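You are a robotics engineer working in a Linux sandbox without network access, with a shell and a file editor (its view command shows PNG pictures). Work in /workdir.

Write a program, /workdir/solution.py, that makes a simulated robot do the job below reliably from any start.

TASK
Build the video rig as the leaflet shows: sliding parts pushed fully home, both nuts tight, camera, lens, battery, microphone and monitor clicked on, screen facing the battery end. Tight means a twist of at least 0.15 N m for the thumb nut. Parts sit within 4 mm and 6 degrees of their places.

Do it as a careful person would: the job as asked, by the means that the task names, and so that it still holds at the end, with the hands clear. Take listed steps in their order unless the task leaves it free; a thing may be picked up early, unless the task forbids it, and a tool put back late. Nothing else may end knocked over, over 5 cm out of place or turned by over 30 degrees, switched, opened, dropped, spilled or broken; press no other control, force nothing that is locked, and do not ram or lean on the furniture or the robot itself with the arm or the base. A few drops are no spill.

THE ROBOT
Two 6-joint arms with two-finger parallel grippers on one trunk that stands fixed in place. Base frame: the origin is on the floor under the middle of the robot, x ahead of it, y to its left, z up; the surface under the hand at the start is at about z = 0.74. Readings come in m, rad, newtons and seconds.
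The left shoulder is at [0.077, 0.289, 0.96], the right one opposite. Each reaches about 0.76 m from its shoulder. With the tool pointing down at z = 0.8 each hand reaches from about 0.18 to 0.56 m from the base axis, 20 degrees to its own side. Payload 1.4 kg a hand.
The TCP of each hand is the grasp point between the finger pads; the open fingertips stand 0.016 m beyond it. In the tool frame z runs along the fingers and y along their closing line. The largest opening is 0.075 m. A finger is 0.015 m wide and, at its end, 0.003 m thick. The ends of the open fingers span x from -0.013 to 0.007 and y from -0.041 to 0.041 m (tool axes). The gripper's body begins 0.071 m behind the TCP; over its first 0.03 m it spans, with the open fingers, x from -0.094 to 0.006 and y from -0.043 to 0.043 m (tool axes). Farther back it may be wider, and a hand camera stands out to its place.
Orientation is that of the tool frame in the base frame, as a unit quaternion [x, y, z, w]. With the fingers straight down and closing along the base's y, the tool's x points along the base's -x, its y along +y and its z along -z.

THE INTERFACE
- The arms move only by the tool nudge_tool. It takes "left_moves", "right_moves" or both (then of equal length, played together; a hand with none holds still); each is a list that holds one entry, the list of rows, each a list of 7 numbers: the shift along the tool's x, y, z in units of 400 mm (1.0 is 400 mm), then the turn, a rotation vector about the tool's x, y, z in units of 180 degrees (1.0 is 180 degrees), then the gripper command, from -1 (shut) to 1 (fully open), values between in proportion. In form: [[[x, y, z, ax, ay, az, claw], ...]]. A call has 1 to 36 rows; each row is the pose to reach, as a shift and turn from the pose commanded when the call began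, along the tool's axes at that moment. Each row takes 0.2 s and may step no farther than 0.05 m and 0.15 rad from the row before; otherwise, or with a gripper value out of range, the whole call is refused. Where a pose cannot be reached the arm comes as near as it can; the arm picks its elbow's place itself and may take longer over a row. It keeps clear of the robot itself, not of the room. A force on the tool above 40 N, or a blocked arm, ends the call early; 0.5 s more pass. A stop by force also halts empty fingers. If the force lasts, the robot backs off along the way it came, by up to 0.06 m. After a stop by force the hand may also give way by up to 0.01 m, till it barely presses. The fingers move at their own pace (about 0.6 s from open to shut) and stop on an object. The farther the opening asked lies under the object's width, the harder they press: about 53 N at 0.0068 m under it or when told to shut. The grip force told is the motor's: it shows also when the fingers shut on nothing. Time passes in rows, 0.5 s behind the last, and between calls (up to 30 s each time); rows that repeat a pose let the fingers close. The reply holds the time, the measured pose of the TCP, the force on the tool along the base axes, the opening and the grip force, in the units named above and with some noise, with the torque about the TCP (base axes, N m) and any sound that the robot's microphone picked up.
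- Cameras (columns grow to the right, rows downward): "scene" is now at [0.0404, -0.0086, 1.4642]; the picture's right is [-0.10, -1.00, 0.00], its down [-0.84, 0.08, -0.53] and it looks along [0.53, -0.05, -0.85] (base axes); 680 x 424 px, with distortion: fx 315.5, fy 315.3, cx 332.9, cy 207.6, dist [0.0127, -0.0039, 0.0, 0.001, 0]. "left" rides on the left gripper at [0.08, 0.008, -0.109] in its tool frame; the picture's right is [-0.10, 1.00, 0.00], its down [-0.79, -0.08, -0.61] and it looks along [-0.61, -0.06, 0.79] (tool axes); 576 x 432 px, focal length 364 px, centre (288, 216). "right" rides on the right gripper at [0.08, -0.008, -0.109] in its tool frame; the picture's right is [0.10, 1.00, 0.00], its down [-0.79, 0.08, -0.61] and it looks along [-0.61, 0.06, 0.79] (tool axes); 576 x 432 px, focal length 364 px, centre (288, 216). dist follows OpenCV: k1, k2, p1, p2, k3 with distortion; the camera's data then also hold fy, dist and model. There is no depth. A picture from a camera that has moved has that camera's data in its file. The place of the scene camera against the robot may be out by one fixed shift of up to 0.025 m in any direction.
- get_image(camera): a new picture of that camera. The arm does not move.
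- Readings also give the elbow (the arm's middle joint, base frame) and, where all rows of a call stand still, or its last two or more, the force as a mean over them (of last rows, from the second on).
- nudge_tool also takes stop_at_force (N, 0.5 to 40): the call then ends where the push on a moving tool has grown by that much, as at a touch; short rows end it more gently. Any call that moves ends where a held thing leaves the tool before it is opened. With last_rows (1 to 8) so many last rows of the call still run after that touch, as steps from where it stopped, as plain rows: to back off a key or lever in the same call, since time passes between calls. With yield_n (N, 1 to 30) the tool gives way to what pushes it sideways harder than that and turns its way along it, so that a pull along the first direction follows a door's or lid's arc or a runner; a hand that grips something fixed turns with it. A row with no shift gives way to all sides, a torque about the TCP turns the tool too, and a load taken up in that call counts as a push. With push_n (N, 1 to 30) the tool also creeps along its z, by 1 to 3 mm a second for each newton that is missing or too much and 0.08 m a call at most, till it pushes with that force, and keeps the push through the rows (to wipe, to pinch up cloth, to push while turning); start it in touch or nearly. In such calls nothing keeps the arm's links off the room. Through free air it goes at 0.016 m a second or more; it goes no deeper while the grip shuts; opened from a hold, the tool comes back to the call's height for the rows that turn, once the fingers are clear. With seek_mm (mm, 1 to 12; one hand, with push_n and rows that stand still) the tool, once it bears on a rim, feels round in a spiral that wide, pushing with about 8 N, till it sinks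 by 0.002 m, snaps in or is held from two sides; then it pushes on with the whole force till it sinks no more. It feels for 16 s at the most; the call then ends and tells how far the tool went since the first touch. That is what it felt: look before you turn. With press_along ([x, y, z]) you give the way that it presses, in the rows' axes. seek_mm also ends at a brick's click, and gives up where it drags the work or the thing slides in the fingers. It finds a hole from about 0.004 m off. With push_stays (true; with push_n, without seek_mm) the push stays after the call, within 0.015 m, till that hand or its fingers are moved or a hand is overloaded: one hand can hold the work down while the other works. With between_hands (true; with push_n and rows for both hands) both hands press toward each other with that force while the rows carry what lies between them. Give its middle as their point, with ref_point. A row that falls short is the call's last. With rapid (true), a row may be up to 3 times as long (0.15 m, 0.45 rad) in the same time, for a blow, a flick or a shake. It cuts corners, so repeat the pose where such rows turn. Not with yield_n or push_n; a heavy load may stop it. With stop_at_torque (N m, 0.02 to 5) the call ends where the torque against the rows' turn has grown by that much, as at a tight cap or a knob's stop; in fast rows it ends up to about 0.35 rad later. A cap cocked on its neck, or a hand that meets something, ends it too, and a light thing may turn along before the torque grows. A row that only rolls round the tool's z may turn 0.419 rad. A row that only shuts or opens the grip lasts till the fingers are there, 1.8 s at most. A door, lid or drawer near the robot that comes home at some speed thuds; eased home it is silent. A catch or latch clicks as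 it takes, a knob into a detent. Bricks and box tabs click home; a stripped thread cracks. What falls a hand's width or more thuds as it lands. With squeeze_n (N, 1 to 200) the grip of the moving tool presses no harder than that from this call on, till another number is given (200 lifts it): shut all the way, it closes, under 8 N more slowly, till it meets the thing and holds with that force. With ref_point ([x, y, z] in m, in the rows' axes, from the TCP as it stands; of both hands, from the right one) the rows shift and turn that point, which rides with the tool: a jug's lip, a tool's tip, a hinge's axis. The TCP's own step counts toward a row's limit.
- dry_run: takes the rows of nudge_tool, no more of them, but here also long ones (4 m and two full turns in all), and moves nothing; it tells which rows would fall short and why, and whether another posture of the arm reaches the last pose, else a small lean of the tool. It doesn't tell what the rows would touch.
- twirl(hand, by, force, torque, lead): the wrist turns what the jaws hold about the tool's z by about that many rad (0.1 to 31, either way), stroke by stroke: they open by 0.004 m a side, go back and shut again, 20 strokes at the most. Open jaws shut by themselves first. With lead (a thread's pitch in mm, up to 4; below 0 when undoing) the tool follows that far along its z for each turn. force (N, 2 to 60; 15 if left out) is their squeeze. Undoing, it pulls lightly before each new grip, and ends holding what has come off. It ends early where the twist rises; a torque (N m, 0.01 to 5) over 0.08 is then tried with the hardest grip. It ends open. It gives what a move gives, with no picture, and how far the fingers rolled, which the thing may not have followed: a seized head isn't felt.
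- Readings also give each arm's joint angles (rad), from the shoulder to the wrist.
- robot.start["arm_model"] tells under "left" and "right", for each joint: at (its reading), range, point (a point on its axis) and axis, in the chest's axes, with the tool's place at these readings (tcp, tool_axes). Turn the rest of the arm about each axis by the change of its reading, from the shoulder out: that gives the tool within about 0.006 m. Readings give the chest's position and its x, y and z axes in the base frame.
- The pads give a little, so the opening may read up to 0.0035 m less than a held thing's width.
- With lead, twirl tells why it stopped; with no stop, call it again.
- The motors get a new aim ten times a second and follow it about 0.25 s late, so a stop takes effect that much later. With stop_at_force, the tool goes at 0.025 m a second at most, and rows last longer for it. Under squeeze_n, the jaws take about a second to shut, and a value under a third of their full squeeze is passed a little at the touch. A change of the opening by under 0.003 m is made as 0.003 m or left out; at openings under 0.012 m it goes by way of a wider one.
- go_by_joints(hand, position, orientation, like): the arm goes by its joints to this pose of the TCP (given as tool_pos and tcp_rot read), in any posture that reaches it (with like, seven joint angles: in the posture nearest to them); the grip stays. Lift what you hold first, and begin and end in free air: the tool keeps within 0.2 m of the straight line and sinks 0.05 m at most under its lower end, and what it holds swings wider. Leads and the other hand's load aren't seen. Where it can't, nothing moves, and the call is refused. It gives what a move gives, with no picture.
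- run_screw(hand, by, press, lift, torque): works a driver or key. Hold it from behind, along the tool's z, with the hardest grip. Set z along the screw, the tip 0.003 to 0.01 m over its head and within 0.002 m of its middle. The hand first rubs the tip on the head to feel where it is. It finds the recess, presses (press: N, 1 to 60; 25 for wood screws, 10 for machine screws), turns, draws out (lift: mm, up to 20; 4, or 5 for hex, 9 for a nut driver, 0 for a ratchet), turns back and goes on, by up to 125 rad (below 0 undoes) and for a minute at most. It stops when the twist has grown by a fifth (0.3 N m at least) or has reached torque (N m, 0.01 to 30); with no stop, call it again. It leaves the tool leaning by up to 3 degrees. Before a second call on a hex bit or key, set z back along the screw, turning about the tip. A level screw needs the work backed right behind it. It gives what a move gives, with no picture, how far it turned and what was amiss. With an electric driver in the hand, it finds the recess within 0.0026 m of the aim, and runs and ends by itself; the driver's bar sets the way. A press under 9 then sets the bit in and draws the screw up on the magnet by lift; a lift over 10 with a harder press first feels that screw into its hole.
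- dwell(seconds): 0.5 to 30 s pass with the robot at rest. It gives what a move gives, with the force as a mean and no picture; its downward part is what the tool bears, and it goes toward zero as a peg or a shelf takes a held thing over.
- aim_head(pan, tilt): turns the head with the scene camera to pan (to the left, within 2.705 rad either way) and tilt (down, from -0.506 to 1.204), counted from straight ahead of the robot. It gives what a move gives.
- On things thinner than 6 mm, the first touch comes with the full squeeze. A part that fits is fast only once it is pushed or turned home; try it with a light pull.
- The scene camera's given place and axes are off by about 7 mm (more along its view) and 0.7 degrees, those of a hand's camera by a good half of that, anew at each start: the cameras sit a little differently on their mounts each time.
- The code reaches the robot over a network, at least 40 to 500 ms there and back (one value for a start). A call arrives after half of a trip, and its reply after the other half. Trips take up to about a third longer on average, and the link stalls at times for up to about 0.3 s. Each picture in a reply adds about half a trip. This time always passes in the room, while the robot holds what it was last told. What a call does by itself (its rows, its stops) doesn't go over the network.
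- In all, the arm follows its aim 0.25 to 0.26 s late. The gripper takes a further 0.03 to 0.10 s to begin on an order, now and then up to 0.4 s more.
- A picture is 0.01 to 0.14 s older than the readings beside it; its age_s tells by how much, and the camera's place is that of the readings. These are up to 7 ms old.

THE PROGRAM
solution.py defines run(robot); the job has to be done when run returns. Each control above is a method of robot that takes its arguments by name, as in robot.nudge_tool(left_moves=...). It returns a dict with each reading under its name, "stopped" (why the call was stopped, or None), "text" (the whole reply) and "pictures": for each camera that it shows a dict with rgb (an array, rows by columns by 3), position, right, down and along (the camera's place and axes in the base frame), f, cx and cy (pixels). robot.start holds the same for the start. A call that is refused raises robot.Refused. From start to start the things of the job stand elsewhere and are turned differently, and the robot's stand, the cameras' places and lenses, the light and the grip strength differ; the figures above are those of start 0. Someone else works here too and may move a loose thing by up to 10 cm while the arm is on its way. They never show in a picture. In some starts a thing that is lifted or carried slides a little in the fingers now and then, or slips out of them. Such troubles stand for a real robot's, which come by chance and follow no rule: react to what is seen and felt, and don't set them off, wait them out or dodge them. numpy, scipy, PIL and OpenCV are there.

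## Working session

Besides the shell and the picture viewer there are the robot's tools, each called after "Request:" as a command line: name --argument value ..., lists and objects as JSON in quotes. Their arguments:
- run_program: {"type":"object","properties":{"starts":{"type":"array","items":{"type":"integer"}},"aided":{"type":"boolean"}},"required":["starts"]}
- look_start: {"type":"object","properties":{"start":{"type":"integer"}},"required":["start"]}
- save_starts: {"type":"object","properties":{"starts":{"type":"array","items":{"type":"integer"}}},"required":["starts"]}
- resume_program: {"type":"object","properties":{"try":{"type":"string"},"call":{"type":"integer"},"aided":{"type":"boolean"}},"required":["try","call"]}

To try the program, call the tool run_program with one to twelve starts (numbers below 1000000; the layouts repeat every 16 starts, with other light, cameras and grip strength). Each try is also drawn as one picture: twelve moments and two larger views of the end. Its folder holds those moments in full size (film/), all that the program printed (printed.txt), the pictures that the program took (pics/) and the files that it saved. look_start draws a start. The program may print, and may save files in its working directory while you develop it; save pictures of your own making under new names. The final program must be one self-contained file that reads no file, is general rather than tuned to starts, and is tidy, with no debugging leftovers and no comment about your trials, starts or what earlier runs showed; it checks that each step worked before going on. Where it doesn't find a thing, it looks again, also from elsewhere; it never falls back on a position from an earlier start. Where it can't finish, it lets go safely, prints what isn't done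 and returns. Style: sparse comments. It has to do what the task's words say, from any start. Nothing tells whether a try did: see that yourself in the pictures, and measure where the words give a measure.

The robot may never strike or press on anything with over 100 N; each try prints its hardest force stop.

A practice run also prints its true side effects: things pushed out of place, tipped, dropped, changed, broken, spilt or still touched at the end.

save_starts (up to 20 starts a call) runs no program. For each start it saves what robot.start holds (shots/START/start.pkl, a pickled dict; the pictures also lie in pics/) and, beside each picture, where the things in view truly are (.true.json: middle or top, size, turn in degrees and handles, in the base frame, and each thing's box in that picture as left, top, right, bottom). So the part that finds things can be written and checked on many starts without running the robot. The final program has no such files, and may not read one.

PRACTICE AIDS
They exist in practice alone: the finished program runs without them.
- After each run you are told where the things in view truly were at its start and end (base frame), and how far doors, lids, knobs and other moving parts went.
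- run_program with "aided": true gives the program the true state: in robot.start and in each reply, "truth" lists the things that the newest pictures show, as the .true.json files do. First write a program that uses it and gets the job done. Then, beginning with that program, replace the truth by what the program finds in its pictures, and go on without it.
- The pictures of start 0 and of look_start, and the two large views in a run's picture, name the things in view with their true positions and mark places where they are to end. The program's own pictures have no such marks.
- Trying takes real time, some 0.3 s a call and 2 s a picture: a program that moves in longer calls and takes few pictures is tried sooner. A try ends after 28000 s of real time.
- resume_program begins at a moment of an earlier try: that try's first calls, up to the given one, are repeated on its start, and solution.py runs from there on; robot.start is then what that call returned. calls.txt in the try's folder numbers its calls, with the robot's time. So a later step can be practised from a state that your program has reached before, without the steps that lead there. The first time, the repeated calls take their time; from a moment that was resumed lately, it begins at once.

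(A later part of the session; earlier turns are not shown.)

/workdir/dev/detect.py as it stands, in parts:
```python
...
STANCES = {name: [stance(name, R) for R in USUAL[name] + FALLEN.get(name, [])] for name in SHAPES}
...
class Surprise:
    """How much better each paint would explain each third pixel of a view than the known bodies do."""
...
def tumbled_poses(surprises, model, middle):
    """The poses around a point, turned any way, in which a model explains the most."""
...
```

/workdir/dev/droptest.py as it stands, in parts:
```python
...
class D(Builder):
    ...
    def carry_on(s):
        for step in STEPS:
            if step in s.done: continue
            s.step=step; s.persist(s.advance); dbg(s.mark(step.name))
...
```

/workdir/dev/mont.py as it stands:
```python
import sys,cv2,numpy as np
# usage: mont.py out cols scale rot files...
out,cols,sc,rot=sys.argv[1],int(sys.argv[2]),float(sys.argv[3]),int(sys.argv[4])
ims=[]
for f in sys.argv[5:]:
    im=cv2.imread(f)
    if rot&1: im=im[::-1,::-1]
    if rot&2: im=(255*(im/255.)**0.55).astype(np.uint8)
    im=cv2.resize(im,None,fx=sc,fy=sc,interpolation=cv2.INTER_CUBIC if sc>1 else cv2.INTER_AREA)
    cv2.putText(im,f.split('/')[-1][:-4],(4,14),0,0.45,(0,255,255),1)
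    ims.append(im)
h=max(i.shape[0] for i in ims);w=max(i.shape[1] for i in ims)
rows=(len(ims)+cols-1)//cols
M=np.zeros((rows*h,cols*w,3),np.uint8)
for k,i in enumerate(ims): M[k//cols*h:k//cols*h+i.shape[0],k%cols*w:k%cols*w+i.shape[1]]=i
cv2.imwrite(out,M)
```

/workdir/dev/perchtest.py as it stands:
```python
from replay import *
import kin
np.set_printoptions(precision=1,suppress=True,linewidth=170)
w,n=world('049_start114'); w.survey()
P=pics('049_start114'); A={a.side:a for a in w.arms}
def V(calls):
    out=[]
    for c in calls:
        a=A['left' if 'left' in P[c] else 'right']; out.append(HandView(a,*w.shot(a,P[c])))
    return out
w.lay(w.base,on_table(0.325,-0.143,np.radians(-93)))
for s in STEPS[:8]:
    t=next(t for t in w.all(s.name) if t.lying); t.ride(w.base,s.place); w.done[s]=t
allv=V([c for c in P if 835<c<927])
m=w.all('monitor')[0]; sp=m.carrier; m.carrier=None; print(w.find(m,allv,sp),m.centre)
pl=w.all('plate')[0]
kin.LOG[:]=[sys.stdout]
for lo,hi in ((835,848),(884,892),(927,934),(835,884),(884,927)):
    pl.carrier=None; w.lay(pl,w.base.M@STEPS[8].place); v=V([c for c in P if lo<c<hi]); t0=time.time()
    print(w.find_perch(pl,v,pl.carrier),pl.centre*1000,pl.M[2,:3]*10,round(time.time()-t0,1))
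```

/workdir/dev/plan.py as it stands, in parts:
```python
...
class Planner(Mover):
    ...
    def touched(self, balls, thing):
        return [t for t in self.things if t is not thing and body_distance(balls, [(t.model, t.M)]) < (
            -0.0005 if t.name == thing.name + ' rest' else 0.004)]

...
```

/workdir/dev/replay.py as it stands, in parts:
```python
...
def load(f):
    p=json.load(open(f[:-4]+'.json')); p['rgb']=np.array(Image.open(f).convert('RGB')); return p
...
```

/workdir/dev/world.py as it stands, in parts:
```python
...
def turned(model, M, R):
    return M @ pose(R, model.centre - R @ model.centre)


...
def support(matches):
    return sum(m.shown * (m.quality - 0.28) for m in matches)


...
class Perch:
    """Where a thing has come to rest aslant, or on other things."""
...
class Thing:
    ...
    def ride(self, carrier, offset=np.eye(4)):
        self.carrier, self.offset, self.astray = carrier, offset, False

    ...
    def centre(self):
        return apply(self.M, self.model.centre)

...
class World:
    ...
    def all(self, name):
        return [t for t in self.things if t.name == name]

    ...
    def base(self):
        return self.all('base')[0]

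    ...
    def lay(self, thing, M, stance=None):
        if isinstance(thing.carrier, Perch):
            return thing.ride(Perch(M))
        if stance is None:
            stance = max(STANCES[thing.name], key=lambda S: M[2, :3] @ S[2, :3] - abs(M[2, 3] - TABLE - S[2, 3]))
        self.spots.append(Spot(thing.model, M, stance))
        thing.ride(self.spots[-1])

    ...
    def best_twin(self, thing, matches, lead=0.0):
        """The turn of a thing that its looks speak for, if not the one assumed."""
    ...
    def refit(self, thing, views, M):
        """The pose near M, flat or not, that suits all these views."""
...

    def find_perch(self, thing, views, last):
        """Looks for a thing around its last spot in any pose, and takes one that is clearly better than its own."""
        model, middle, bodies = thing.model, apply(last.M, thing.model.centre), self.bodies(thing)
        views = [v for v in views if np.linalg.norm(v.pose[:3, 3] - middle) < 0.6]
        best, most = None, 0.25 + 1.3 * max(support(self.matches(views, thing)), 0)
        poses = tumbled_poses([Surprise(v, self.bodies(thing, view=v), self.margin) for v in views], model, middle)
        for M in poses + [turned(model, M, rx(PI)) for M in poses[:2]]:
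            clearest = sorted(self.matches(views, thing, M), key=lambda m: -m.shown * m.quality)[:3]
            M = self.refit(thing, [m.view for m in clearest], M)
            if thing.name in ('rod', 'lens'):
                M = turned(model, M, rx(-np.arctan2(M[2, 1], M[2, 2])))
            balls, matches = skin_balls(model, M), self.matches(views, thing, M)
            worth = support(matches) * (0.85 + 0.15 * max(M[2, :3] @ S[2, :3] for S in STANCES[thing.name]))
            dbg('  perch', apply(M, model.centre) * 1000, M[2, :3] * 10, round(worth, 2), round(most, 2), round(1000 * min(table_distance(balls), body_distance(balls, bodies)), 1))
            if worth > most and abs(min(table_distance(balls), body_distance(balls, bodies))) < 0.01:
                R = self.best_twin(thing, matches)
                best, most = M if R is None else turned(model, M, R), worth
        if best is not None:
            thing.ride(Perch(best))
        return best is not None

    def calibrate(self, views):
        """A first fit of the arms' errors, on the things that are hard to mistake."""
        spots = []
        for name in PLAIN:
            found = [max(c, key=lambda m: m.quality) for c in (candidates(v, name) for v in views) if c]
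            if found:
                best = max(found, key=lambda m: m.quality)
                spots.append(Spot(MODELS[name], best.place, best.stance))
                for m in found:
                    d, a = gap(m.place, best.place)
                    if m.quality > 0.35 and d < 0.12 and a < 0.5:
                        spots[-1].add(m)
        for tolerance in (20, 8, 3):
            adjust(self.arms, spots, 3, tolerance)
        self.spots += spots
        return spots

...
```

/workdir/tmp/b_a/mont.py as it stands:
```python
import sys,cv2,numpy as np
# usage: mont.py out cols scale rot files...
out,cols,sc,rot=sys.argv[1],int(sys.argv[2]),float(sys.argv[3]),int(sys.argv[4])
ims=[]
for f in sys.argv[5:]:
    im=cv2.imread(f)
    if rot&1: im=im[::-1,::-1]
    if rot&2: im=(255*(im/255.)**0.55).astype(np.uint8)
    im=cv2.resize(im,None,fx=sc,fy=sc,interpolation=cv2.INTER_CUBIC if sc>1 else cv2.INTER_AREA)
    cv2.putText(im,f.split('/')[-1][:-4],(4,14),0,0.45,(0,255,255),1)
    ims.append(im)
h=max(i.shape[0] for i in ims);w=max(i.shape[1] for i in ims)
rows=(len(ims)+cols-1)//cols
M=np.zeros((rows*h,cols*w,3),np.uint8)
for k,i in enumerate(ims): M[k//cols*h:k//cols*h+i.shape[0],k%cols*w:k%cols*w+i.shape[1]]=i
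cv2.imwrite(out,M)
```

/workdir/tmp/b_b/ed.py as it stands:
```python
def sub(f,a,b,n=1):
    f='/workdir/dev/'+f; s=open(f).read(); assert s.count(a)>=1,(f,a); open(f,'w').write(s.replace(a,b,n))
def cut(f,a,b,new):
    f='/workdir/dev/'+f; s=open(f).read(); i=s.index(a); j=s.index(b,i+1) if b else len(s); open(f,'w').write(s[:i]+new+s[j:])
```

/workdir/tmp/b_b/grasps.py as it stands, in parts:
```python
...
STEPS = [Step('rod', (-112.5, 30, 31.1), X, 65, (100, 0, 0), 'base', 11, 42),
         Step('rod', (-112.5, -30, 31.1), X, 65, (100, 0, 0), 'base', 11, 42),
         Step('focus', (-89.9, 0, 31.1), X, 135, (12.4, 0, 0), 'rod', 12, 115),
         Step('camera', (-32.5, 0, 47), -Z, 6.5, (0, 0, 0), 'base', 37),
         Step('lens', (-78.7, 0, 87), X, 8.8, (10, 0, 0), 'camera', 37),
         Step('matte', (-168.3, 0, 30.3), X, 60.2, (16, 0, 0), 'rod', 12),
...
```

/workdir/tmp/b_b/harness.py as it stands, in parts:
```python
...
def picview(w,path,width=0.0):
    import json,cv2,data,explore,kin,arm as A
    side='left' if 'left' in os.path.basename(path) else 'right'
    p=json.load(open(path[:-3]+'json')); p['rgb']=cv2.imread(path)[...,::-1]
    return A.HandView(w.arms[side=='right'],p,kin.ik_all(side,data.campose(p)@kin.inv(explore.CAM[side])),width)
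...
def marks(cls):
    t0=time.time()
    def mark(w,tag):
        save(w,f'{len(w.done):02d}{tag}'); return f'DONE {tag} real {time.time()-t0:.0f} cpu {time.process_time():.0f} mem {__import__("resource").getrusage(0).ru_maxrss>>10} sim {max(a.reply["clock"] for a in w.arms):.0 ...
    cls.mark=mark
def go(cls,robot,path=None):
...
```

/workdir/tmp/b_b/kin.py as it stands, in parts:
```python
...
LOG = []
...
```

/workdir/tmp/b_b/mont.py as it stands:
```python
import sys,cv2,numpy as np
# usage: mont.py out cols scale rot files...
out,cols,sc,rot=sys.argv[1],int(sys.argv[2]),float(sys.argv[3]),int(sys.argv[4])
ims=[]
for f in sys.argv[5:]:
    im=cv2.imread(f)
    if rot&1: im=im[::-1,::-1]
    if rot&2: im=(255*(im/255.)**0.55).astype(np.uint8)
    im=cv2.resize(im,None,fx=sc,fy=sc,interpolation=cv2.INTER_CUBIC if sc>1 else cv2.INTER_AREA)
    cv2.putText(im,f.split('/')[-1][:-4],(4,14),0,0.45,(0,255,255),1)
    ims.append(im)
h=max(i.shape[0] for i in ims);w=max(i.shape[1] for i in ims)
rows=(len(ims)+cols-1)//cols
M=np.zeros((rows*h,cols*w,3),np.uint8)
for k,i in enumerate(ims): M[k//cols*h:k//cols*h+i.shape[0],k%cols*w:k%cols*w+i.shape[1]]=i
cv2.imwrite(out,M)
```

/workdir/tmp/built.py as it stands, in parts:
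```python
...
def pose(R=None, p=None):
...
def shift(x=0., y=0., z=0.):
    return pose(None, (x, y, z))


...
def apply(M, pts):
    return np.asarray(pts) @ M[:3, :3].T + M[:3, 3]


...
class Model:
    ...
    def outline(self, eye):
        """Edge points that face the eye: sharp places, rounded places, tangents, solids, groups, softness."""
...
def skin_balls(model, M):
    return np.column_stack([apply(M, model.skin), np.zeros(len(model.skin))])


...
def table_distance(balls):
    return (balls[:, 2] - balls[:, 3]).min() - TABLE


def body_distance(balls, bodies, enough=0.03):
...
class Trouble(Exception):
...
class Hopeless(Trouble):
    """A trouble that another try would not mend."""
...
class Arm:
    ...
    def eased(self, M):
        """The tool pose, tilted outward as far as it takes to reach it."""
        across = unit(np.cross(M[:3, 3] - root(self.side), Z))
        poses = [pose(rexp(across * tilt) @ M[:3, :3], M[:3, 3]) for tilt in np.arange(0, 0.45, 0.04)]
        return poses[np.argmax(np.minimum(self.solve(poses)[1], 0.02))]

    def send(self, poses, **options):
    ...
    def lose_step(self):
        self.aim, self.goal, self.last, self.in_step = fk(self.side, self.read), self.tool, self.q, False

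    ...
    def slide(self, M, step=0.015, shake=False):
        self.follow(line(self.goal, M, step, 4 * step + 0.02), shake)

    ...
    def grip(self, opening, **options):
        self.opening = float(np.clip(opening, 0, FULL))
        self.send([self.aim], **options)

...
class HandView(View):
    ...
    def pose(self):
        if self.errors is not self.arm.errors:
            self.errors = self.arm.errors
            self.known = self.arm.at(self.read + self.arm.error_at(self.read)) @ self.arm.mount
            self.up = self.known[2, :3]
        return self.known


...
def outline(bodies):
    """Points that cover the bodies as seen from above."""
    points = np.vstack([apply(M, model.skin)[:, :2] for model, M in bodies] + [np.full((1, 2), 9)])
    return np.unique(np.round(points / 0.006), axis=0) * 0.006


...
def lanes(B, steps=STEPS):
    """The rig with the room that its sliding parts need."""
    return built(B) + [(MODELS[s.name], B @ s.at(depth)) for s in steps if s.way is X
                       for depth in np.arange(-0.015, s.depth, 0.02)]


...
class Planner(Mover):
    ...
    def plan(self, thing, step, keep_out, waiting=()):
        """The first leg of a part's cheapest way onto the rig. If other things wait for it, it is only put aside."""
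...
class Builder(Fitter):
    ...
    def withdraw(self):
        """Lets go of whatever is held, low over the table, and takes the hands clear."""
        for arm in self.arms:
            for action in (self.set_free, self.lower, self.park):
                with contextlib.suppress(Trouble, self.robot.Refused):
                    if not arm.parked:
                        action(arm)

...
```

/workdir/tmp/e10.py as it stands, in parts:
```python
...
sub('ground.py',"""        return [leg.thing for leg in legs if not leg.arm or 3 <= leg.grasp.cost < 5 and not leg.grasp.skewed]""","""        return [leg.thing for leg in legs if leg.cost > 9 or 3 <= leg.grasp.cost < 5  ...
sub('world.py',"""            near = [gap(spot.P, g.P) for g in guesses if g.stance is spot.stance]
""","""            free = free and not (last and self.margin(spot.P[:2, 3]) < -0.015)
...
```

```bash
cd /workdir/runs/051_start114; grep -v "push \|\[ov\|stroke\|perch" log.txt | cut -c1-170 | head -60; cd /workdir/dev; ls /workdir/runs/051_start114/pics | sed -n '1,400p' | grep png | tr '\n' ' ' | cut -c1-1500; grep -n "nut" grasps.py models.py
```

```text
849   not found plate [ 326.7 -110.5  748.8] was [ 326.7 -110.5  748.8] [0. 0. 1.]
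884   not found plate [ 326.7 -110.5  748.8] was [ 326.7 -110.5  748.8] [0. 0. 1.]
884   tumbled 2.25 8
884 plate right 1.3 [ 480. -330.  740.] 36
888   see plate 0.55 0.80 [  1.9  -1.6   4.4 -17.7   3.2 -16. ] []
891   grip plate 43.4 44.0 [0.5 0.9 0.2]
893   hold plate 0.68/0.75 0.68/0.75 0.68/0.75 307 [-0.7 -0.  -0.3  9.3 -1.7 -6.2]
896   hold plate 0.73/0.87 0.74/0.87 0.74/0.87 311 [-0.6 -0.1 -0.5  9.   0.3 -6.6]
899   down [-1.7  1.2  1.   1.1  8.1  0.5]
903   see plate 0.77 0.80 [-0.7 -0.1  1.9  2.2 16.  -2.7] []
903 plate right 0.0 False 0
906   see plate 0.75 0.80 [-0.8  0.3  1.5  2.9 14.1  2.1] []
909   grip plate 43.1 44.0 [0.4 0.1 1.4]
911   hold plate 0.72/0.85 0.73/0.85 0.73/0.85 315 [ 0.5 -0.3 -0.4 -1.6  1.  -0.2]
914   hold plate 0.73/0.88 0.73/0.88 0.74/0.88 315 [ 0.4 -0.3 -0.5  1.3  1.1  0.3]
914   rig 0.61 0.90 202 [  1.2  -1.3   3.1  -0.2   1.9 -14.5] 1
914   host 0.71 289 [ 0.1 -0.   0.2 -1.1  1.7  2.8]
918   hold plate 0.72/0.88 0.72/0.89 0.72/0.89 317 [ 0.5 -0.3 -0.5 -2.4  4.   0.3]
918   host 0.50 77 [ 0.5 -1.5 -0.4  0.6  0.1  1.1]
935   rig 0.49 0.82 379 [-1.7 -0.4  3.8 -2.7 -0.6  9.9] 1
935   fitted plate 0.79 0.97 0.82 depth 16.5 of 17.5 [ 2.4 -0.4  1.1 -3.9 10.1 -2.5]
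0 [ck 09plate call 935]
935 DONE plate real 226 cpu 65 mem 379 sim 1858
935 nut right 0.0 False 0
939   see nut 0.45 1.00 [-2.   2.2 -0.1  3.8 -3.3  0.1] []
943   grip nut 20.2 22.0 [-0.2  0.2  0. ]
945   hold nut 0.58/0.84 0.59/0.85 0.59/0.85 49 [ 0.2 -0.7 -0.2  0.3  0.1  0.2]
947   hold nut 0.56/0.87 0.56/0.87 0.56/0.87 48 [ 0.1 -0.7 -0.   1.2  2.6  0.2]
947   rig 0.55 0.95 488 [-0.9 -0.2  3.4  1.8 -6.7  0.8] 1
947   host 0.50 153 [ 2.1  0.5  0.1 -2.6 -0.9  0.3]
953 TROUBLE INJECTED DROP
954   LOST nut [328.1 -72.5 946. ] 0.0
961   not found nut [328.1 -72.5 748. ] was [328.1 -72.5 748. ] [0. 0. 1.]
995   not found nut [328.1 -72.5 748. ] was [328.1 -72.5 748. ] [0. 0. 1.]
995   tumbled 4.38 18
995 TROUBLE there is no way to take the nut
1004   not found nut [325.4 -63.2 870.4] was [325.4 -63.2 870.4] [ 0.2 -1.   0. ]
1041   not found nut [325.4 -63.2 870.4] was [325.4 -63.2 870.4] [ 0.2 -1.   0. ]
1041   tumbled 2.98 17
1048   not found nut [325.4 -63.2 870.4] was [325.4 -63.2 870.4] [ 0.2 -1.   0. ]
1048   tumbled 4.13 21
1085   not found nut [325.4 -63.2 870.4] was [325.4 -63.2 870.4] [ 0.2 -1.   0. ]
1085   tumbled 5.72 18
1085 TROUBLE there is no way to take the nut
1093   not found nut [325.4 -63.2 870.4] was [325.4 -63.2 870.4] [ 0.2 -1.   0. ]
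1129   not found nut [325.4 -63.2 870.4] was [325.4 -63.2 870.4] [ 0.2 -1.   0. ]
1129   tumbled 3.59 22
1136   not found nut [325.4 -63.2 870.4] was [325.4 -63.2 870.4] [ 0.2 -1.   0. ]
1136   tumbled 4.37 21
1172   not found nut [325.4 -63.2 870.4] was [325.4 -63.2 870.4] [ 0.2 -1.   0. ]
1172   tumbled 6.09 22
1172 TROUBLE the nut is nowhere to be seen
1172 Traceback (most recent call last):
  File "solution.py", line 22, in run
    try: w.carry_on()
         ~~~~~~~~~~^^
  File "/workdir/dev/droptest.py", line 9, in carry_on
    s.step=step; s.persist(s.advance); dbg(s.mark(step.name))
                 ~~~~~~~~~^^^^^^^^^^^
  File "/workdir/dev/job.py", line 260, in persist
1001_right.png 1007_right.png 1009_right.png 1020_right.png 1022_right.png 1024_right.png 1027_left.png 1029_left.png 1031_left.png 1033_left.png 1035_left.png 1037_left.png 1039_left.png 1041_left.png 1044_right.png 1046_right.png 1048_right.png 1050_right.png 1052_right.png 1054_right.png 1056_right.png 1058_right.png 1064_left.png 1066_left.png 1068_left.png 1070_left.png 1073_left.png 1075_left.png 1077_left.png 1079_left.png 1081_left.png 1084_left.png 1086_left.png 1089_right.png 1092_right.png 1094_right.png 1096_right.png 1098_right.png 1100_right.png 1103_right.png 1105_right.png 1109_left.png 1111_left.png 1113_left.png 1115_left.png 1118_left.png 1120_left.png 1122_left.png 1124_left.png 1126_left.png 1129_left.png 1131_left.png 1134_right.png 1137_right.png 1139_right.png 1141_right.png 1143_right.png 1145_right.png 1148_right.png 1150_right.png 1155_right.png 1157_right.png 1159_right.png 1162_left.png 1164_left.png 1166_left.png 1168_left.png 1170_left.png 1172_left.png 1175_left.png 1177_left.png 1180_right.png 1182_right.png 1184_right.png 1186_right.png 1188_right.png 1190_right.png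 1193_right.png 1195_right.png 1198_right.png 1200_right.png 1203_right.png 1206_left.png 1208_left.png 1210_left.png 1212_left.png 1214_left.png 1216_left.png 1219_left.png 1221_left.png 1224_right.png 1226_right.png 1228_right.png 1230_right.png 1232_right.png 1234_right.png 1237_right.png 1239_right.png 905_left.png 907_left.png 909_left.png 911_left.png 913_left.png 915_left.pn
grasps.py:90:    'nut': [g for R in TWELVE for g in final((0, 0, 5), R @ Y, 22, [R @ X], TWELVE)]
grasps.py:122:          'nut': final((0, 0, 5), Y, 22, [X], spare=18)}
grasps.py:147:        self.caught, self.twist = (-np.inf, pose(rz(-1.2))) if name == 'nut' else (0.004, np.eye(4))
grasps.py:163:         Step('nut', (-57.5, 0, 125.8), -Z, 8.8, (0, 0, 0), 'camera', 4, 2),
grasps.py:164:         Step('nut', (-7.5, 0, 125.8), -Z, 8.8, (0, 0, 0), 'camera', 4, 2),
models.py:30:    'nut': [cyl(2, (5, 16), (0, 0), 22, 'red'), cyl(2, (0, 5), (0, 0), 14, 'dark red'),
```

```bash
cd /workdir/dev; sed -n 1,140p grasps.py; python mont.py /workdir/tmp/m.jpg 3 0.8 1 /workdir/runs/051_start114/pics/{1020_right,1022_right,1024_right,1064_left,1066_left,1068_left}.png
```

```text
from motion import *


class Grasp:
    """A tool pose in a part's frame. Those that put the part on the rig have its turn there."""

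    def __init__(self, G, width, cost=0.0, spare=18, turn=None, entry=None):
        self.G, self.width, self.cost, self.turn = G, width / 1000, cost, turn
        self.opening = min((width + spare) / 1000, FULL)
        # A skewed grasp begins at another pose: the fingers swing the part into line, or swivel around the filter.
        self.skewed, self.entry = entry is not None, G if entry is None else entry
        # The dearest grasps are too weak to lift the part, and only tow it over the table.
        self.tows = cost > 5


def tool_at(tip, closing, approach):
    """The tool pose with the middle between its fingertips at this point, given in mm."""
    R = np.column_stack([np.cross(closing, approach), closing, approach])
    return pose(R, (np.array(tip) - R @ (-1.5, 0, 16)) / 1000)


def fan(points, closing, width, angles, reach=0, cost=0.0, spare=18, around=None, skew=0):
    """Grasps from many sides of the closing line, with the fingertips so far past each point."""
    grasps, around = [], (-Z if abs(closing[2]) < 0.99 else -X) if around is None else around
    for point, angle, sign in itertools.product(points, np.radians(angles), (1, -1)):
        approach = rexp(closing * angle) @ around
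        G = tool_at(point + reach * approach, sign * closing, approach)
        for lean in np.radians(np.unique(pm(skew))):
            R = rexp(np.cross(closing, approach) * lean)
            entry = tool_at(point + reach * R @ approach, sign * R @ closing, R @ approach) if skew else None
            grasps.append(Grasp(G, width, cost, spare, entry=entry))
    return grasps


def final(tip, closing, width, cameras, turns=(np.eye(3),), cost=0.0, spare=14, tilts=(0,)):
    """Grasps from above with the hand's camera on one of these sides, for each turn that leaves the part the same."""
    return [Grasp(pose(turn.T) @ tool_at(tip, closing * np.sign(np.cross(closing, -Z) @ camera),
                                         rexp(closing * np.radians(tilt)) @ -Z),
                  width, cost + abs(tilt) / 80, spare, pose(turn))
            for camera in cameras for turn in turns for tilt in tilts]


def rolled(points, width, rolls, angles, reach, cost, spare=14):
    """Grasps from around a cylinder that lies along x."""
    return [g for a in np.radians(rolls) for g in fan(points, rx(a) @ Y, width, angles, reach, cost, spare, rx(a) @ -Z)]


def tab(tilts):
    return final((0, 0, 83), X, 7.2, [Y, -Y], BOTH, tilts=tilts)


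ROUND, STEEP, TILTS = np.arange(0, 360, 15), np.arange(-45, 46, 7.5), (0, -12, 12, -24, 24)
BOTH, TWELVE = (np.eye(3), rz(PI)), [rz(k * PI / 6) for k in range(12)]
GRASPS = {
    'rod': final((25, 0, -5.5), Y, 15, [-X], BOTH) + fan([(0, 0, -5)], Y, 15, STEEP, spare=14)
    + rolled([(-76, 0, 0), (76, 0, 0)], 15, (-30, -15, 0, 15, 30), (0,), 8, 1.5),
    'lens': final((-46, 0, -11), Y, 48.4, [-X]) + final((-32, 0, -11), Y, 48.4, [X], cost=0.2)
    + final((-46, 0, -6), Y, 48.4, [-X], [rx(a) for a in (-0.45, -0.25, 0.25, 0.45)], 0.6)
    + fan([(-35, 0, 0)], Y, 48.4, ROUND, 11) + rolled([(-35, 0, 0)], 48.4, (-21, -14, 14, 21), (0,), 6, 0.6, 11)
    + rolled([(11, 0, 0)], 21.5, STEEP[::2], (0,), 9, 3)
    + rolled([(11, 0, 0)], 21.5, (-57, -51, 51, 57), (0,), 6, 3.5, 12),
    'focus': final((0, 0, -8), X, 24.8, [Y, -Y], tilts=TILTS[:3])
    + fan([(0, -8, -8), (0, 18, -8)], X, 24.8, STEEP, cost=0.1)
    + fan([(0, 0, 3), (0, 22, 3)], X, 24.8, STEEP[::2], 3, 2.0, 24, skew=14),
    'matte': final((-4, 0, 83), X, 40, [Y, -Y], tilts=TILTS)
    + fan([(-4, 0, 66), (-4, -22, 72), (-4, 22, 72)], X, 40, STEEP)
    + fan([(-4, 0, 88)], X, 40, STEEP[::2], 16, 2.0, 35, skew=14)
    + fan([(-4, 0, 90)], X, 40, STEEP[::2], 16, 3.0, 35, skew=28),
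    'filter': tab(range(-36, 37, 6))
    + [Grasp(g.G, 7.2, 2.5 + abs(first - last) / 80, 14, g.turn, entry.G) for first in range(-60, 61, 6)
       for last in TILTS[1:] if first != last for entry, g in zip(tab([first]), tab([last]))]
    + [g for s in (1, -1) for g in fan([(1.6 * s, 0, 87)], Y, 32, STEEP, cost=0.5, around=s * X)],
    'plate': final((0, 0, 2), Y, 44, [X, -X], tilts=TILTS)
    + fan([(0, 0, 2.5), (-20, 0, 2.5), (20, 0, 2.5)], Y, 44, STEEP, cost=0.1)
    + fan([(68, 0, 10.5)], X, 12, STEEP, cost=1.5) + fan([(-68, 0, 10.5)], X, 20, STEEP, cost=1.5),
    'battery': final((0, 0, 30), Y, 56, [X, -X], BOTH, tilts=TILTS) + final((0, 0, 35), X, 32, [Y, -Y], BOTH, 0.4)
    + final((4, 0, 42), Y, 56, [X], BOTH, 0.3)
    + fan([(0, 0, 30), (0, 0, 40)], Y, 56, ROUND, 12) + fan([(0, 0, 30)], X, 32, ROUND, 8)
    + fan([(0, 0, 30)], Z, 60, ROUND, 10, 0.2),
    'camera': final((0, 0, 35), Y, 58, [X, -X], spare=17) + fan([(0, 0, 38)], Y, 58, ROUND, 6)
    + fan([(0, 0, 35), (-8, 0, 35), (8, 0, 35)], Z, 70, ROUND, 2, 1.0)
    + fan([(-25, 0, 83), (25, 0, 83)], X, 5.7, ROUND, 7, 6),
    'mic': final((0, 0, 6), Y, 30, [X, -X], tilts=TILTS) + fan([(0, 0, 7)], X, 30, ROUND, 8, 0.2)
    + rolled([(26, 0, 36.3)], 19.8, ROUND, (-30, -15, 0, 15, 30), 5, 0.33)
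    + rolled([(26, 0, 36.3)], 19.8, ROUND, (-30, -15, 0, 15, 30), 9, 0.2)
    + rolled([(-42, 0, 36.3)], 28.8, ROUND, (-34, 0, 34), 9, 1.5),
    'monitor': final((0, 0, 42), X, 16, [Y, -Y], tilts=TILTS) + fan([(0, 0, 41)], X, 16, ROUND, 2)
    + fan([(-6, 0, 5), (8, 0, 2)], Y, 30, ROUND, cost=0.3)
    + fan([(-3, -16, 41), (-3, 16, 41), (-3, -25, 41), (-3, 25, 41)], Z, 54, STEEP * 1.5, cost=0.3, spare=16),
    'nut': [g for R in TWELVE for g in final((0, 0, 5), R @ Y, 22, [R @ X], TWELVE)]
    + [g for R in TWELVE[:6] for g in fan([(0, 0, 10)], R @ Y, 22, ROUND, 6)]
    + [g for R in TWELVE[:6] for g in fan([(0, 0, 12)], R @ Y, 22, (-68, -53, 53, 68), 5, 0.5)],
}


def pokes(tip, approaches, cost=0.0, rolls=4):
    """Poses of the shut fingers with their tips at a point, from these directions and with any roll."""
    return [Grasp(tool_at(tip, rexp(a * roll) @ unit(np.cross(a, X)), a), 0, cost + 2 * (1 + a[2]), 0, np.eye(4))
            for a in approaches for roll in np.arange(rolls) * 2 * PI / rolls]


def prods(name, tip, tilts, leans=(0,), cost=0.0):
    """Pokes that just touch the front of a sliding part near a point, best with the flat of a finger."""
    found, own, hand = [], [(MODELS[name], np.eye(4))], hand_shape('left', 0)
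    for g in pokes(tip, [rx(lean) @ ry(-tilt) @ -Z for tilt in tilts for lean in leans], cost, 12):
        poses = (shift(-back) @ g.G for back in np.arange(0, 0.012, 0.0005))
        G = next((G for G in poses if body_distance(placed(G, hand), own) > 0), g.G)
        if body_distance(placed(G, hand[hand[:, 2] < -0.02]), own) > 0.002 and G is not g.G:
            found.append(Grasp(G, 0, g.cost + 0.5 * abs(G[0, 0]), 0, np.eye(4)))
    return found


# Grasps with which a part that is on the rig is brought the rest of its way, where not those that put it on.
ONWARD = {'rod': final((-5, 0, -5.5), Y, 15, [-X, X], spare=12)
          + final((-50, 0, -5.5), Y, 15, [-X, X], cost=0.3, spare=12)
          + prods('rod', (-100, 0, -7), (0, 0.12, 0.25, 0.4, 0.55), (-0.5, -0.25, 0, 0.25, 0.5), 0.5),
          'focus': prods('focus', (-12.4, 0, 2), (0, 0.17, 0.3), (-0.2, 0, 0.2))
          + prods('focus', (-12.4, 17, 5), (0.1, 0.2, 0.3), (-0.75, -0.9, -1.05), 1)
          + prods('focus', (-12.4, -47, 2), (0.2, 0.3, 0.4), (0.2, 0.35, 0.5, 0.65), 3),
          'matte': prods('matte', (-24, 0, 8), (0.12, 0.25, 0.4, 0.55), (-0.5, -0.25, 0, 0.25, 0.5))
          + final((-4, 0, 83), X, 40, [Y, -Y], cost=1, tilts=TILTS),
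          'nut': final((0, 0, 5), Y, 22, [X], spare=18)}
TONGUE = final((43, 0, 47), X, 10.6, [Y, -Y], spare=24, tilts=TILTS)
BRACES = [g for a, out in itertools.product((0.8, 0.5, 0.2), (0.8, 0, 1.5)) for s in (1, -1)
          for g in pokes((73, 54 * s, 13.5), [rz(s * out) @ ry(a) @ -Z])]


@functools.cache
def usable(name, side):
    """The grasps in which the hand can come in and shut without touching the part elsewhere."""
    own = [(MODELS[name], np.eye(4))]

    def fits(g):
        shut, wide = (hand_shape(side, round(1000 * w)) for w in (g.width + 0.003, g.opening))
        poses = [(g.entry @ shift(z=-back), wide) for back in (0, 0.012, 0.03)] + [(g.G, shut)]
        return all(body_distance(placed(M, balls), own) > 0.0004 for M, balls in poses)

    return [g for g in GRASPS[name] if fits(g)]
```

View /workdir/tmp/m.jpg

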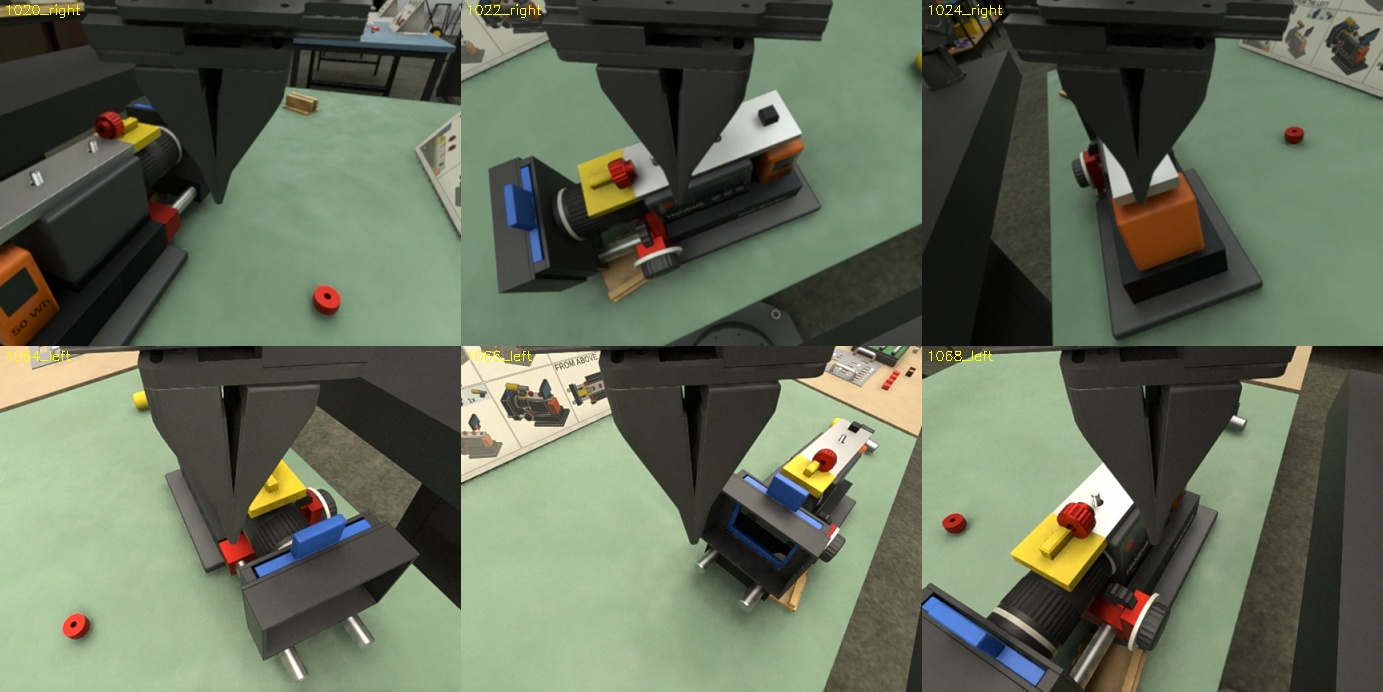

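```bash
cd /workdir/runs; grep -h "LOST" 0[34]*/log.txt | awk '{print $3}' | sort | uniq -c | tr '\n' ' '; echo; grep -l "LOST nut" 0[34]*/log.txt; sed -n 30,32p ../dev/models.py; cd /workdir/dev; python - <<'E'
from ed import *
cut('world.py','    def find_perch(','    def calibrate(','''    def find_perch(self, thing, views, last):
        """Looks for a thing around its last spot in any pose. That has to be clearly better than a flat one."""
        model, middle, bodies = thing.model, apply(last.M, thing.model.centre), self.bodies(thing)
        views = [v for v in views if np.linalg.norm(v.pose[:3, 3] - middle) < 0.6]
        best, most = None, 0.25 + 1.3 * max(support(self.matches(views, thing)), 0) * isinstance(thing.carrier, Spot)
        poses = tumbled_poses([Surprise(v, self.bodies(thing, view=v), self.margin) for v in views], model, middle)
        for M in poses + [turned(model, M, rx(PI)) for M in poses[:2]]:
            clearest = sorted(self.matches(views, thing, M), key=lambda m: -m.shown * m.quality)[:3]
            M = self.refit(thing, [m.view for m in clearest], M)
            if thing.name in ('rod', 'lens'):
                M = turned(model, M, rx(-np.arctan2(M[2, 1], M[2, 2])))
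            elif thing.name == 'nut':
                M = turned(model, M, rz(np.arctan2(-M[2, 1], -M[2, 0])))
            balls, matches = skin_balls(model, M), self.matches(views, thing, M)
            room = min(table_distance(balls), body_distance(balls, bodies))
            worth = support(matches) * (0.85 + 0.15 * max(M[2, :3] @ S[2, :3] for S in STANCES[thing.name]))
            dbg('  perch', apply(M, model.centre) * 1000, M[2, :3] * 10, round(worth, 2), round(most, 2), round(1000 * room, 1))
            if worth > most and abs(room) < 0.01:
                R = self.best_twin(thing, matches)
                best, most = shift(z=max(-room, 0)) @ (M if R is None else turned(model, M, R)), worth
        if best is not None:
            thing.ride(Perch(best))
        return best is not None

''')
sub('plan.py','''        return [t for t in self.things if t is not thing and body_distance(balls, [(t.model, t.M)]) < (
            -0.0005 if t.name == thing.name + ' rest' else 0.004)]''','''        margin = 0.001 if isinstance(thing.carrier, Perch) else 0.004
        return [t for t in self.things if t is not thing and body_distance(balls, [(t.model, t.M)]) < (
            -0.0005 if t.name == thing.name + ' rest' else margin)]''')
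E
cat > /workdir/solution.py <<'E'
import sys; sys.path.insert(0,'/workdir/dev')
def run(robot):
    import harness,droptest,kin,traceback,numpy as np
    from job import STEPS
    harness.CAP=2000
    harness.marks(droptest.D); droptest.D.DROPS={11:(45,0,25),12:(0,0,0)}
    w=harness.load(droptest.D,robot,'/workdir/runs/051_start114/ck_09plate.pkl'); w.robot.n=955
    kin.STAMP.append(lambda:w.robot.n if w.robot else 0)
    t=min(w.all('nut'),key=lambda t:t.centre[1]); w.lay(t,w.base.M@STEPS[9].place); t.astray=True
    for a in w.arms: a.lose_step(); a.opening=0
    try: w.carry_on()
    except Exception: kin.dbg(traceback.format_exc())
    w.withdraw()
E
sed -n 952,958p /workdir/runs/051_start114/calls.txt
```

```text
      1 [491.4      10 battery       7 camera       1 focus       2 lens       2 matte       2 mic       3 monitor       7 plate 
    'nut': [cyl(2, (5, 16), (0, 0), 22, 'red'), cyl(2, (0, 5), (0, 0), 14, 'dark red'),
            decal(2, 16, 1, (0, 0), 6.1, 'hole')],
    'mic': [box(pm(15), pm(15), (0, 14), 'dark', 1.5), box(pm(8), pm(5.5), (14, 28), 'dark'),
952 1894.9 s nudge_tool
953 1896.1 s nudge_tool
954 1897.3 s nudge_tool
955 1898.7 s nudge_tool
956 1901.1 s nudge_tool
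957 1901.2 s get_image
958 1907.0 s nudge_tool
```

Request:
resume_program --try "051_start114" --call 955

```text
start 114: the program ran to its end; ended at 2710 s after 307 calls; force stops 0; side effects: none; picture: runs/052_start114/film.png
truly, at the start (base frame, m): rig base middle [0.49, 0.093, 0.769], turned -130.0 degrees; support rod middle [0.275, 0.323, 0.759], turned -155.0 degrees; support rod middle [0.32, 0.344, 0.759], turned -155.0 degrees; focus unit middle [0.449, 0.269, 0.774], turned -91.0 degrees; matte box middle [0.595, 0.301, 0.794], turned 150.0 degrees; filter frame middle [0.44, 0.43, 0.795], turned -118.0 degrees; top plate middle [0.676, -0.383, 0.749], turned 118.0 degrees; box camera middle [0.402, -0.247, 0.769], turned -26.0 degrees; camera lens middle [0.29, -0.008, 0.77], turned -172.0 degrees; rig battery middle [0.271, -0.273, 0.756], turned -86.0 degrees; thumb nut middle [0.259, -0.341, 0.748], turned -29.0 degrees; thumb nut middle [0.529, -0.071, 0.748], turned 35.0 degrees; camera microphone middle [0.319, -0.437, 0.755], turned 170.0 degrees; camera monitor middle [0.377, -0.124, 0.752], turned 9.0 degrees; rod rest middle [0.298, 0.334, 0.749], turned -65.0 degrees; filter rest middle [0.44, 0.43, 0.755], turned -118.0 degrees
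truly, at the end (base frame, m): rig base middle [0.324, -0.141, 0.769], turned -93.0 degrees; support rod middle [0.36, -0.03, 0.771], turned -96.0 degrees; support rod middle [0.3, -0.027, 0.771], turned -96.0 degrees; focus unit middle [0.315, -0.049, 0.792], turned -93.0 degrees; matte box middle [0.334, 0.031, 0.811], turned -93.0 degrees; filter frame middle [0.332, 0.02, 0.837], turned -93.0 degrees; top plate middle [0.493, -0.155, 0.749], turned 5.0 degrees; box camera middle [0.326, -0.109, 0.831], turned -93.0 degrees; camera lens middle [0.331, -0.031, 0.827], turned 177.0 degrees; rig battery middle [0.322, -0.184, 0.817], turned 87.0 degrees; thumb nut middle [0.327, -0.084, 0.874], turned -23.0 degrees; camera microphone middle [0.319, -0.437, 0.755], turned 170.0 degrees; camera monitor middle [0.34, 0.512, 0.782], turned 135.0 degrees; rod rest middle [0.298, 0.334, 0.749], turned -65.0 degrees; filter rest middle [0.439, 0.429, 0.755], turned -118.0 degrees
```

```bash
cd /workdir/runs/052_start114; grep -v "push \|\[ov\|stroke\|perch" log.txt | cut -c1-170 | head -120
```

```text
962   not found nut [327.3 -85.6 748. ] was [327.3 -85.6 748. ] [0. 0. 1.]
999   not found nut [327.3 -85.6 748. ] was [327.3 -85.6 748. ] [0. 0. 1.]
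999   tumbled 2.32 6
1007   not found nut [327.3 -85.6 748. ] was [327.3 -85.6 748. ] [0. 0. 1.]
1007   tumbled 2.68 6
1045   not found nut [327.3 -85.6 748. ] was [327.3 -85.6 748. ] [0. 0. 1.]
1045   tumbled 3.23 43
1045 nut right 0.0 False 0
1049   see nut 0.48 1.00 [-7.1  6.1 -1.9 -0.4  3.9 -2.3] []
1051   see nut 0.50 1.00 [ 0.  -0.2 -1.4 -2.   2.   0.3] []
1053   see nut 0.47 1.00 [ 0.4 -0.2 -0.9 -1.5  0.3 -0.4] []
1057   grip nut 19.6 22.0 [ 0.  -0.1 -0.3]
1059   hold nut 0.68/0.83 0.70/0.83 0.70/0.83 49 [ 0.4 -0.5 -0.8  0.4 -0.7  0.1]
1061   hold nut 0.48/0.89 0.46/0.89 0.46/0.89 49 [ 0.3 -0.5 -0.7  0.9 -1.1  0.1]
1061   rig 0.41 0.63 526 [-1.8  0.1  3.5  5.8  7.6  1.7] 2
1061   host 0.51 163 [-0.   0.1  0.   0.   3.4 -4.6]
1067   hold nut 0.50/0.90 0.51/0.90 0.50/0.90 48 [-0.  -0.5 -0.3  0.4  4.8  0.1]
1067   host 0.47 128 [-0.1 -0.1 -2.4 -3.2  1.1  3.8]
1086   rig 0.45 0.68 457 [ -1.7   1.5   3.6  -0.7 -10.7   1. ] 2
1086   fitted nut 0.42 0.88 1.00 depth 6.4 of 8.8 [ 0.9 -0.  -2.8 -1.   5.8 -0. ]
1169   rig 0.44 0.69 459 [  4.2  -0.7   2.8   0.5 -12.6   0.3] 2
1169   fitted nut 0.44 0.89 1.00 depth 12.5 of 8.8 [ 0.9  0.1 -3.7 -1.3  5.  -0. ]
0 [ck 10nut call 1169]
1169 DONE nut real 1101 cpu 35 mem 394 sim 2482
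1169 TROUBLE there is no way to take the nut
1179   not found nut [327.3 -85.6 748. ] was [327.3 -85.6 748. ] [0. 0. 1.]
1216   not found nut [327.3 -85.6 748. ] was [327.3 -85.6 748. ] [0. 0. 1.]
1216   tumbled 1.66 21
1223   not found nut [327.3 -85.6 748. ] was [327.3 -85.6 748. ] [0. 0. 1.]
1223   tumbled 2.14 25
1260   not found nut [327.3 -85.6 748. ] was [327.3 -85.6 748. ] [0. 0. 1.]
1260   tumbled 2.45 16
1260 TROUBLE the nut is nowhere to be seen
1260 Traceback (most recent call last):
  File "solution.py", line 11, in run
    try: w.carry_on()
         ~~~~~~~~~~^^
  File "/workdir/dev/droptest.py", line 9, in carry_on
    s.step=step; s.persist(s.advance); dbg(s.mark(step.name))
                 ~~~~~~~~~^^^^^^^^^^^
  File "/workdir/dev/job.py", line 260, in persist
    self.search(thing)
    ~~~~~~~~~~~^^^^^^^
  File "/workdir/dev/motion.py", line 149, in search
    raise Hopeless(f'the {thing.name} is nowhere to be seen')
arm.Hopeless: the nut is nowhere to be seen
```

View /workdir/runs/052_start114/film.png

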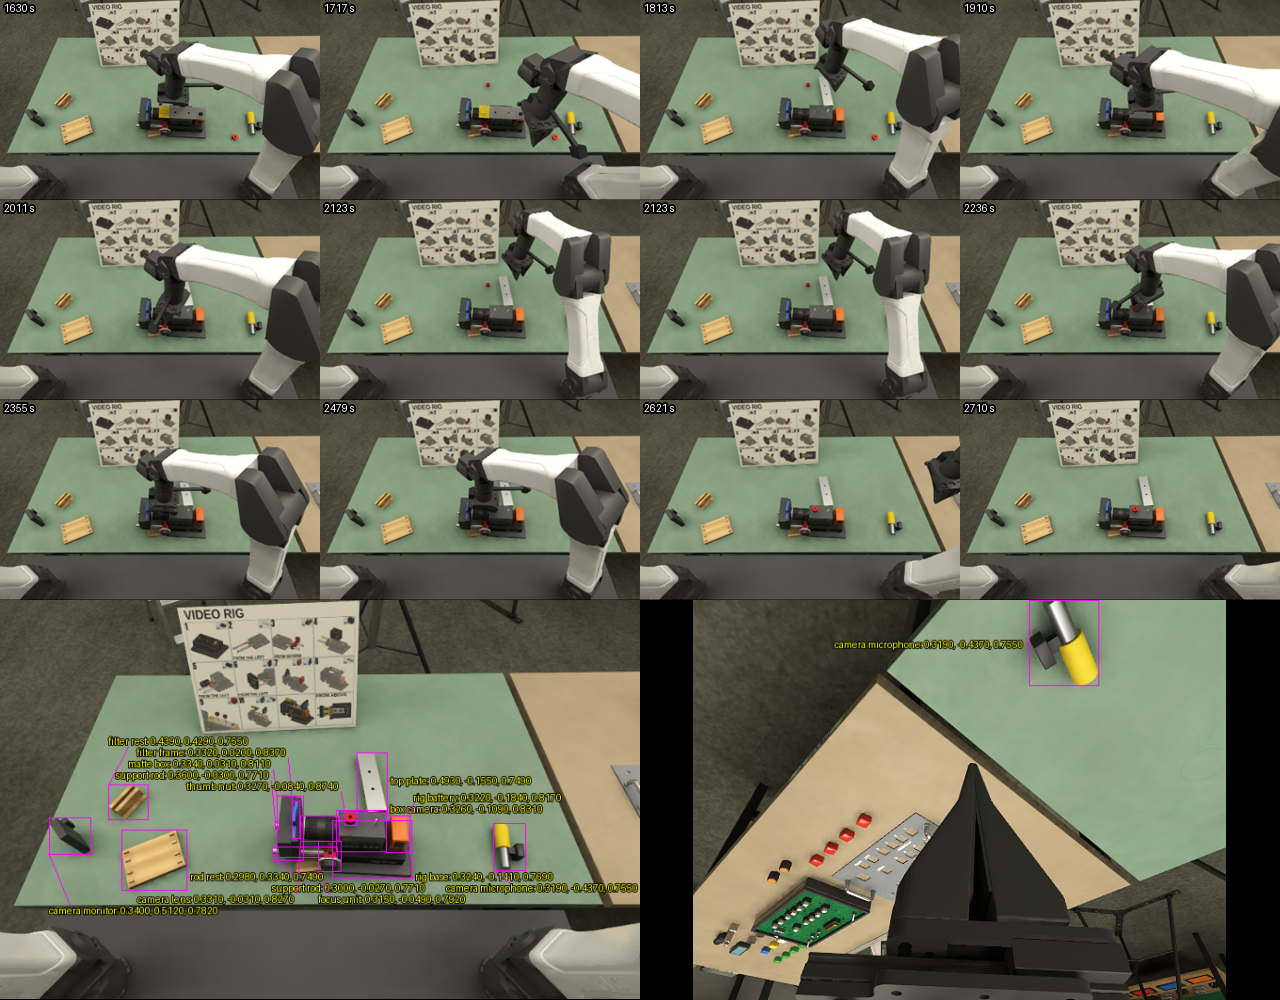

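```bash
cd /workdir/dev; cat > t3.py <<'E'
import sys; sys.path.insert(0,'/workdir/dev')
import harness,droptest,kin,glob,re,time
from job import *
w=harness.load(droptest.D,None,'/workdir/runs/051_start114/ck_09plate.pkl')
kin.LOG[:]=[open('/dev/null','w')]
P={int(re.findall(r'(\d+)_\w+.png',p)[0]):p for p in glob.glob('/workdir/runs/051_start114/pics/*.png')}
t=min(w.all('nut'),key=lambda t:t.centre[1]); w.step=STEPS[9]
for lo,hi in ((1019,1060),(1063,1106),(1108,1151),(1154,1196)):
    v=[harness.picview(w,P[k]) for k in sorted(P) if lo<k<hi]
    t.carrier=None; w.lay(t,w.base.M@STEPS[9].place); t0=time.time()
    ok=w.find_perch(t,v,t.carrier); leg=w.plan(t,w.step,outline(lanes(w.site,STEPS[9:])))
    print(ok,t.centre*1000,t.M[:3,2],leg.cost,leg.arm and leg.arm.side,leg.arm and (t.M@leg.grasp.G)[:3,2],round(time.time()-t0),w.find_perch(t,v,t.carrier))
E
export OMP_NUM_THREADS=1 OPENBLAS_NUM_THREADS=1; python t3.py; python perchtest.py | grep -v "perch\|tumb"
```

```text
True [326.6 -64.  876. ] [-0.  1.  0.] 1.5018239647645024 left [ 0.  -0.9 -0.5] 10 True
True [327.7 -63.5 876.3] [ 0.  1. -0.] 1.517916856579404 left [-0.  -0.9 -0.5] 8 True
True [329.7 -64.8 876.3] [-0.  1. -0.] 1.528648325575193 left [ 0.  -0.9 -0.5] 8 True
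True [323.6 -61.  874.3] [0. 1. 0.] 1.5041903424270548 left [-0.  -0.9 -0.5] 9 True
True [0.3 0.5 0.8]
False [ 326.7 -110.5  748.8] [ 0.  0. 10.] 3.3
True [ 314.9 -111.1  879.2] [0.  5.9 8. ] 4.8
True [ 312.7 -112.3  881.8] [0.  5.5 8.3] 7.5
True [ 309.1 -110.2  879.8] [-0.1  5.7  8.2] 8.4
True [ 318.6 -109.9  879.3] [-0.1  5.8  8.2] 13.3
```

```bash
cd /workdir/dev; cat > droptest.py <<'E'
import sys,os,time; sys.path.insert(0,'/workdir/dev')
import harness,job,kin
from job import *
PLANS={84:{3:(0,0,0),6:(0,0,0),8:(8,8,10)},88:{4:(0,0,0),7:(0,0,0),11:(45,0,25)},89:{1:(0,0,0),2:(0,0,0),5:(0,0,0)},
       93:{3:(20,35,20),6:(-60,0,75)},90:{6:(10,15,30),12:(0,0,0)},83:{2:(60,0,30),4:(-20,0,40),8:(0,0,0)}}
class D(Builder):
    def advance(s):
        d=PLANS[int(os.getcwd().split('start')[-1])]
        r=super().advance()
        if r and not d: raise Hopeless('test over')
        return r
    def bring(s,arm,step):
        B=super().bring(arm,step)
        d=PLANS[int(os.getcwd().split('start')[-1])].pop(STEPS.index(step),None)
        if d is not None:
            arm.slide(shift(z=d[2]/1000+1e-4)@arm.goal)
            arm.slide(shift(*B[:3,:3]@np.array([d[0],d[1],0.1])/1000)@arm.goal)
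            arm.grip(min(FULL,arm.width+0.02)); arm.send([arm.aim]*4)
            arm.slide(arm.eased(shift(z=0.06)@arm.goal)); arm.grip(0)
            raise Trouble('INJECTED DROP')
        return B
E
cat > /workdir/solution.py <<'E'
import sys; sys.path.insert(0,'/workdir/dev')
def run(robot):
    import harness,droptest
    harness.CAP=3300
    harness.go(droptest.D,robot)
E
export OMP_NUM_THREADS=1 OPENBLAS_NUM_THREADS=1; timeout 500 python stub.py 2 1 0.02 2>&1 | tail -3 | cut -c1-200
```

```text
STOPPED the right arm was stopped
2 calls 1309 done 9 unsure [] 94
```

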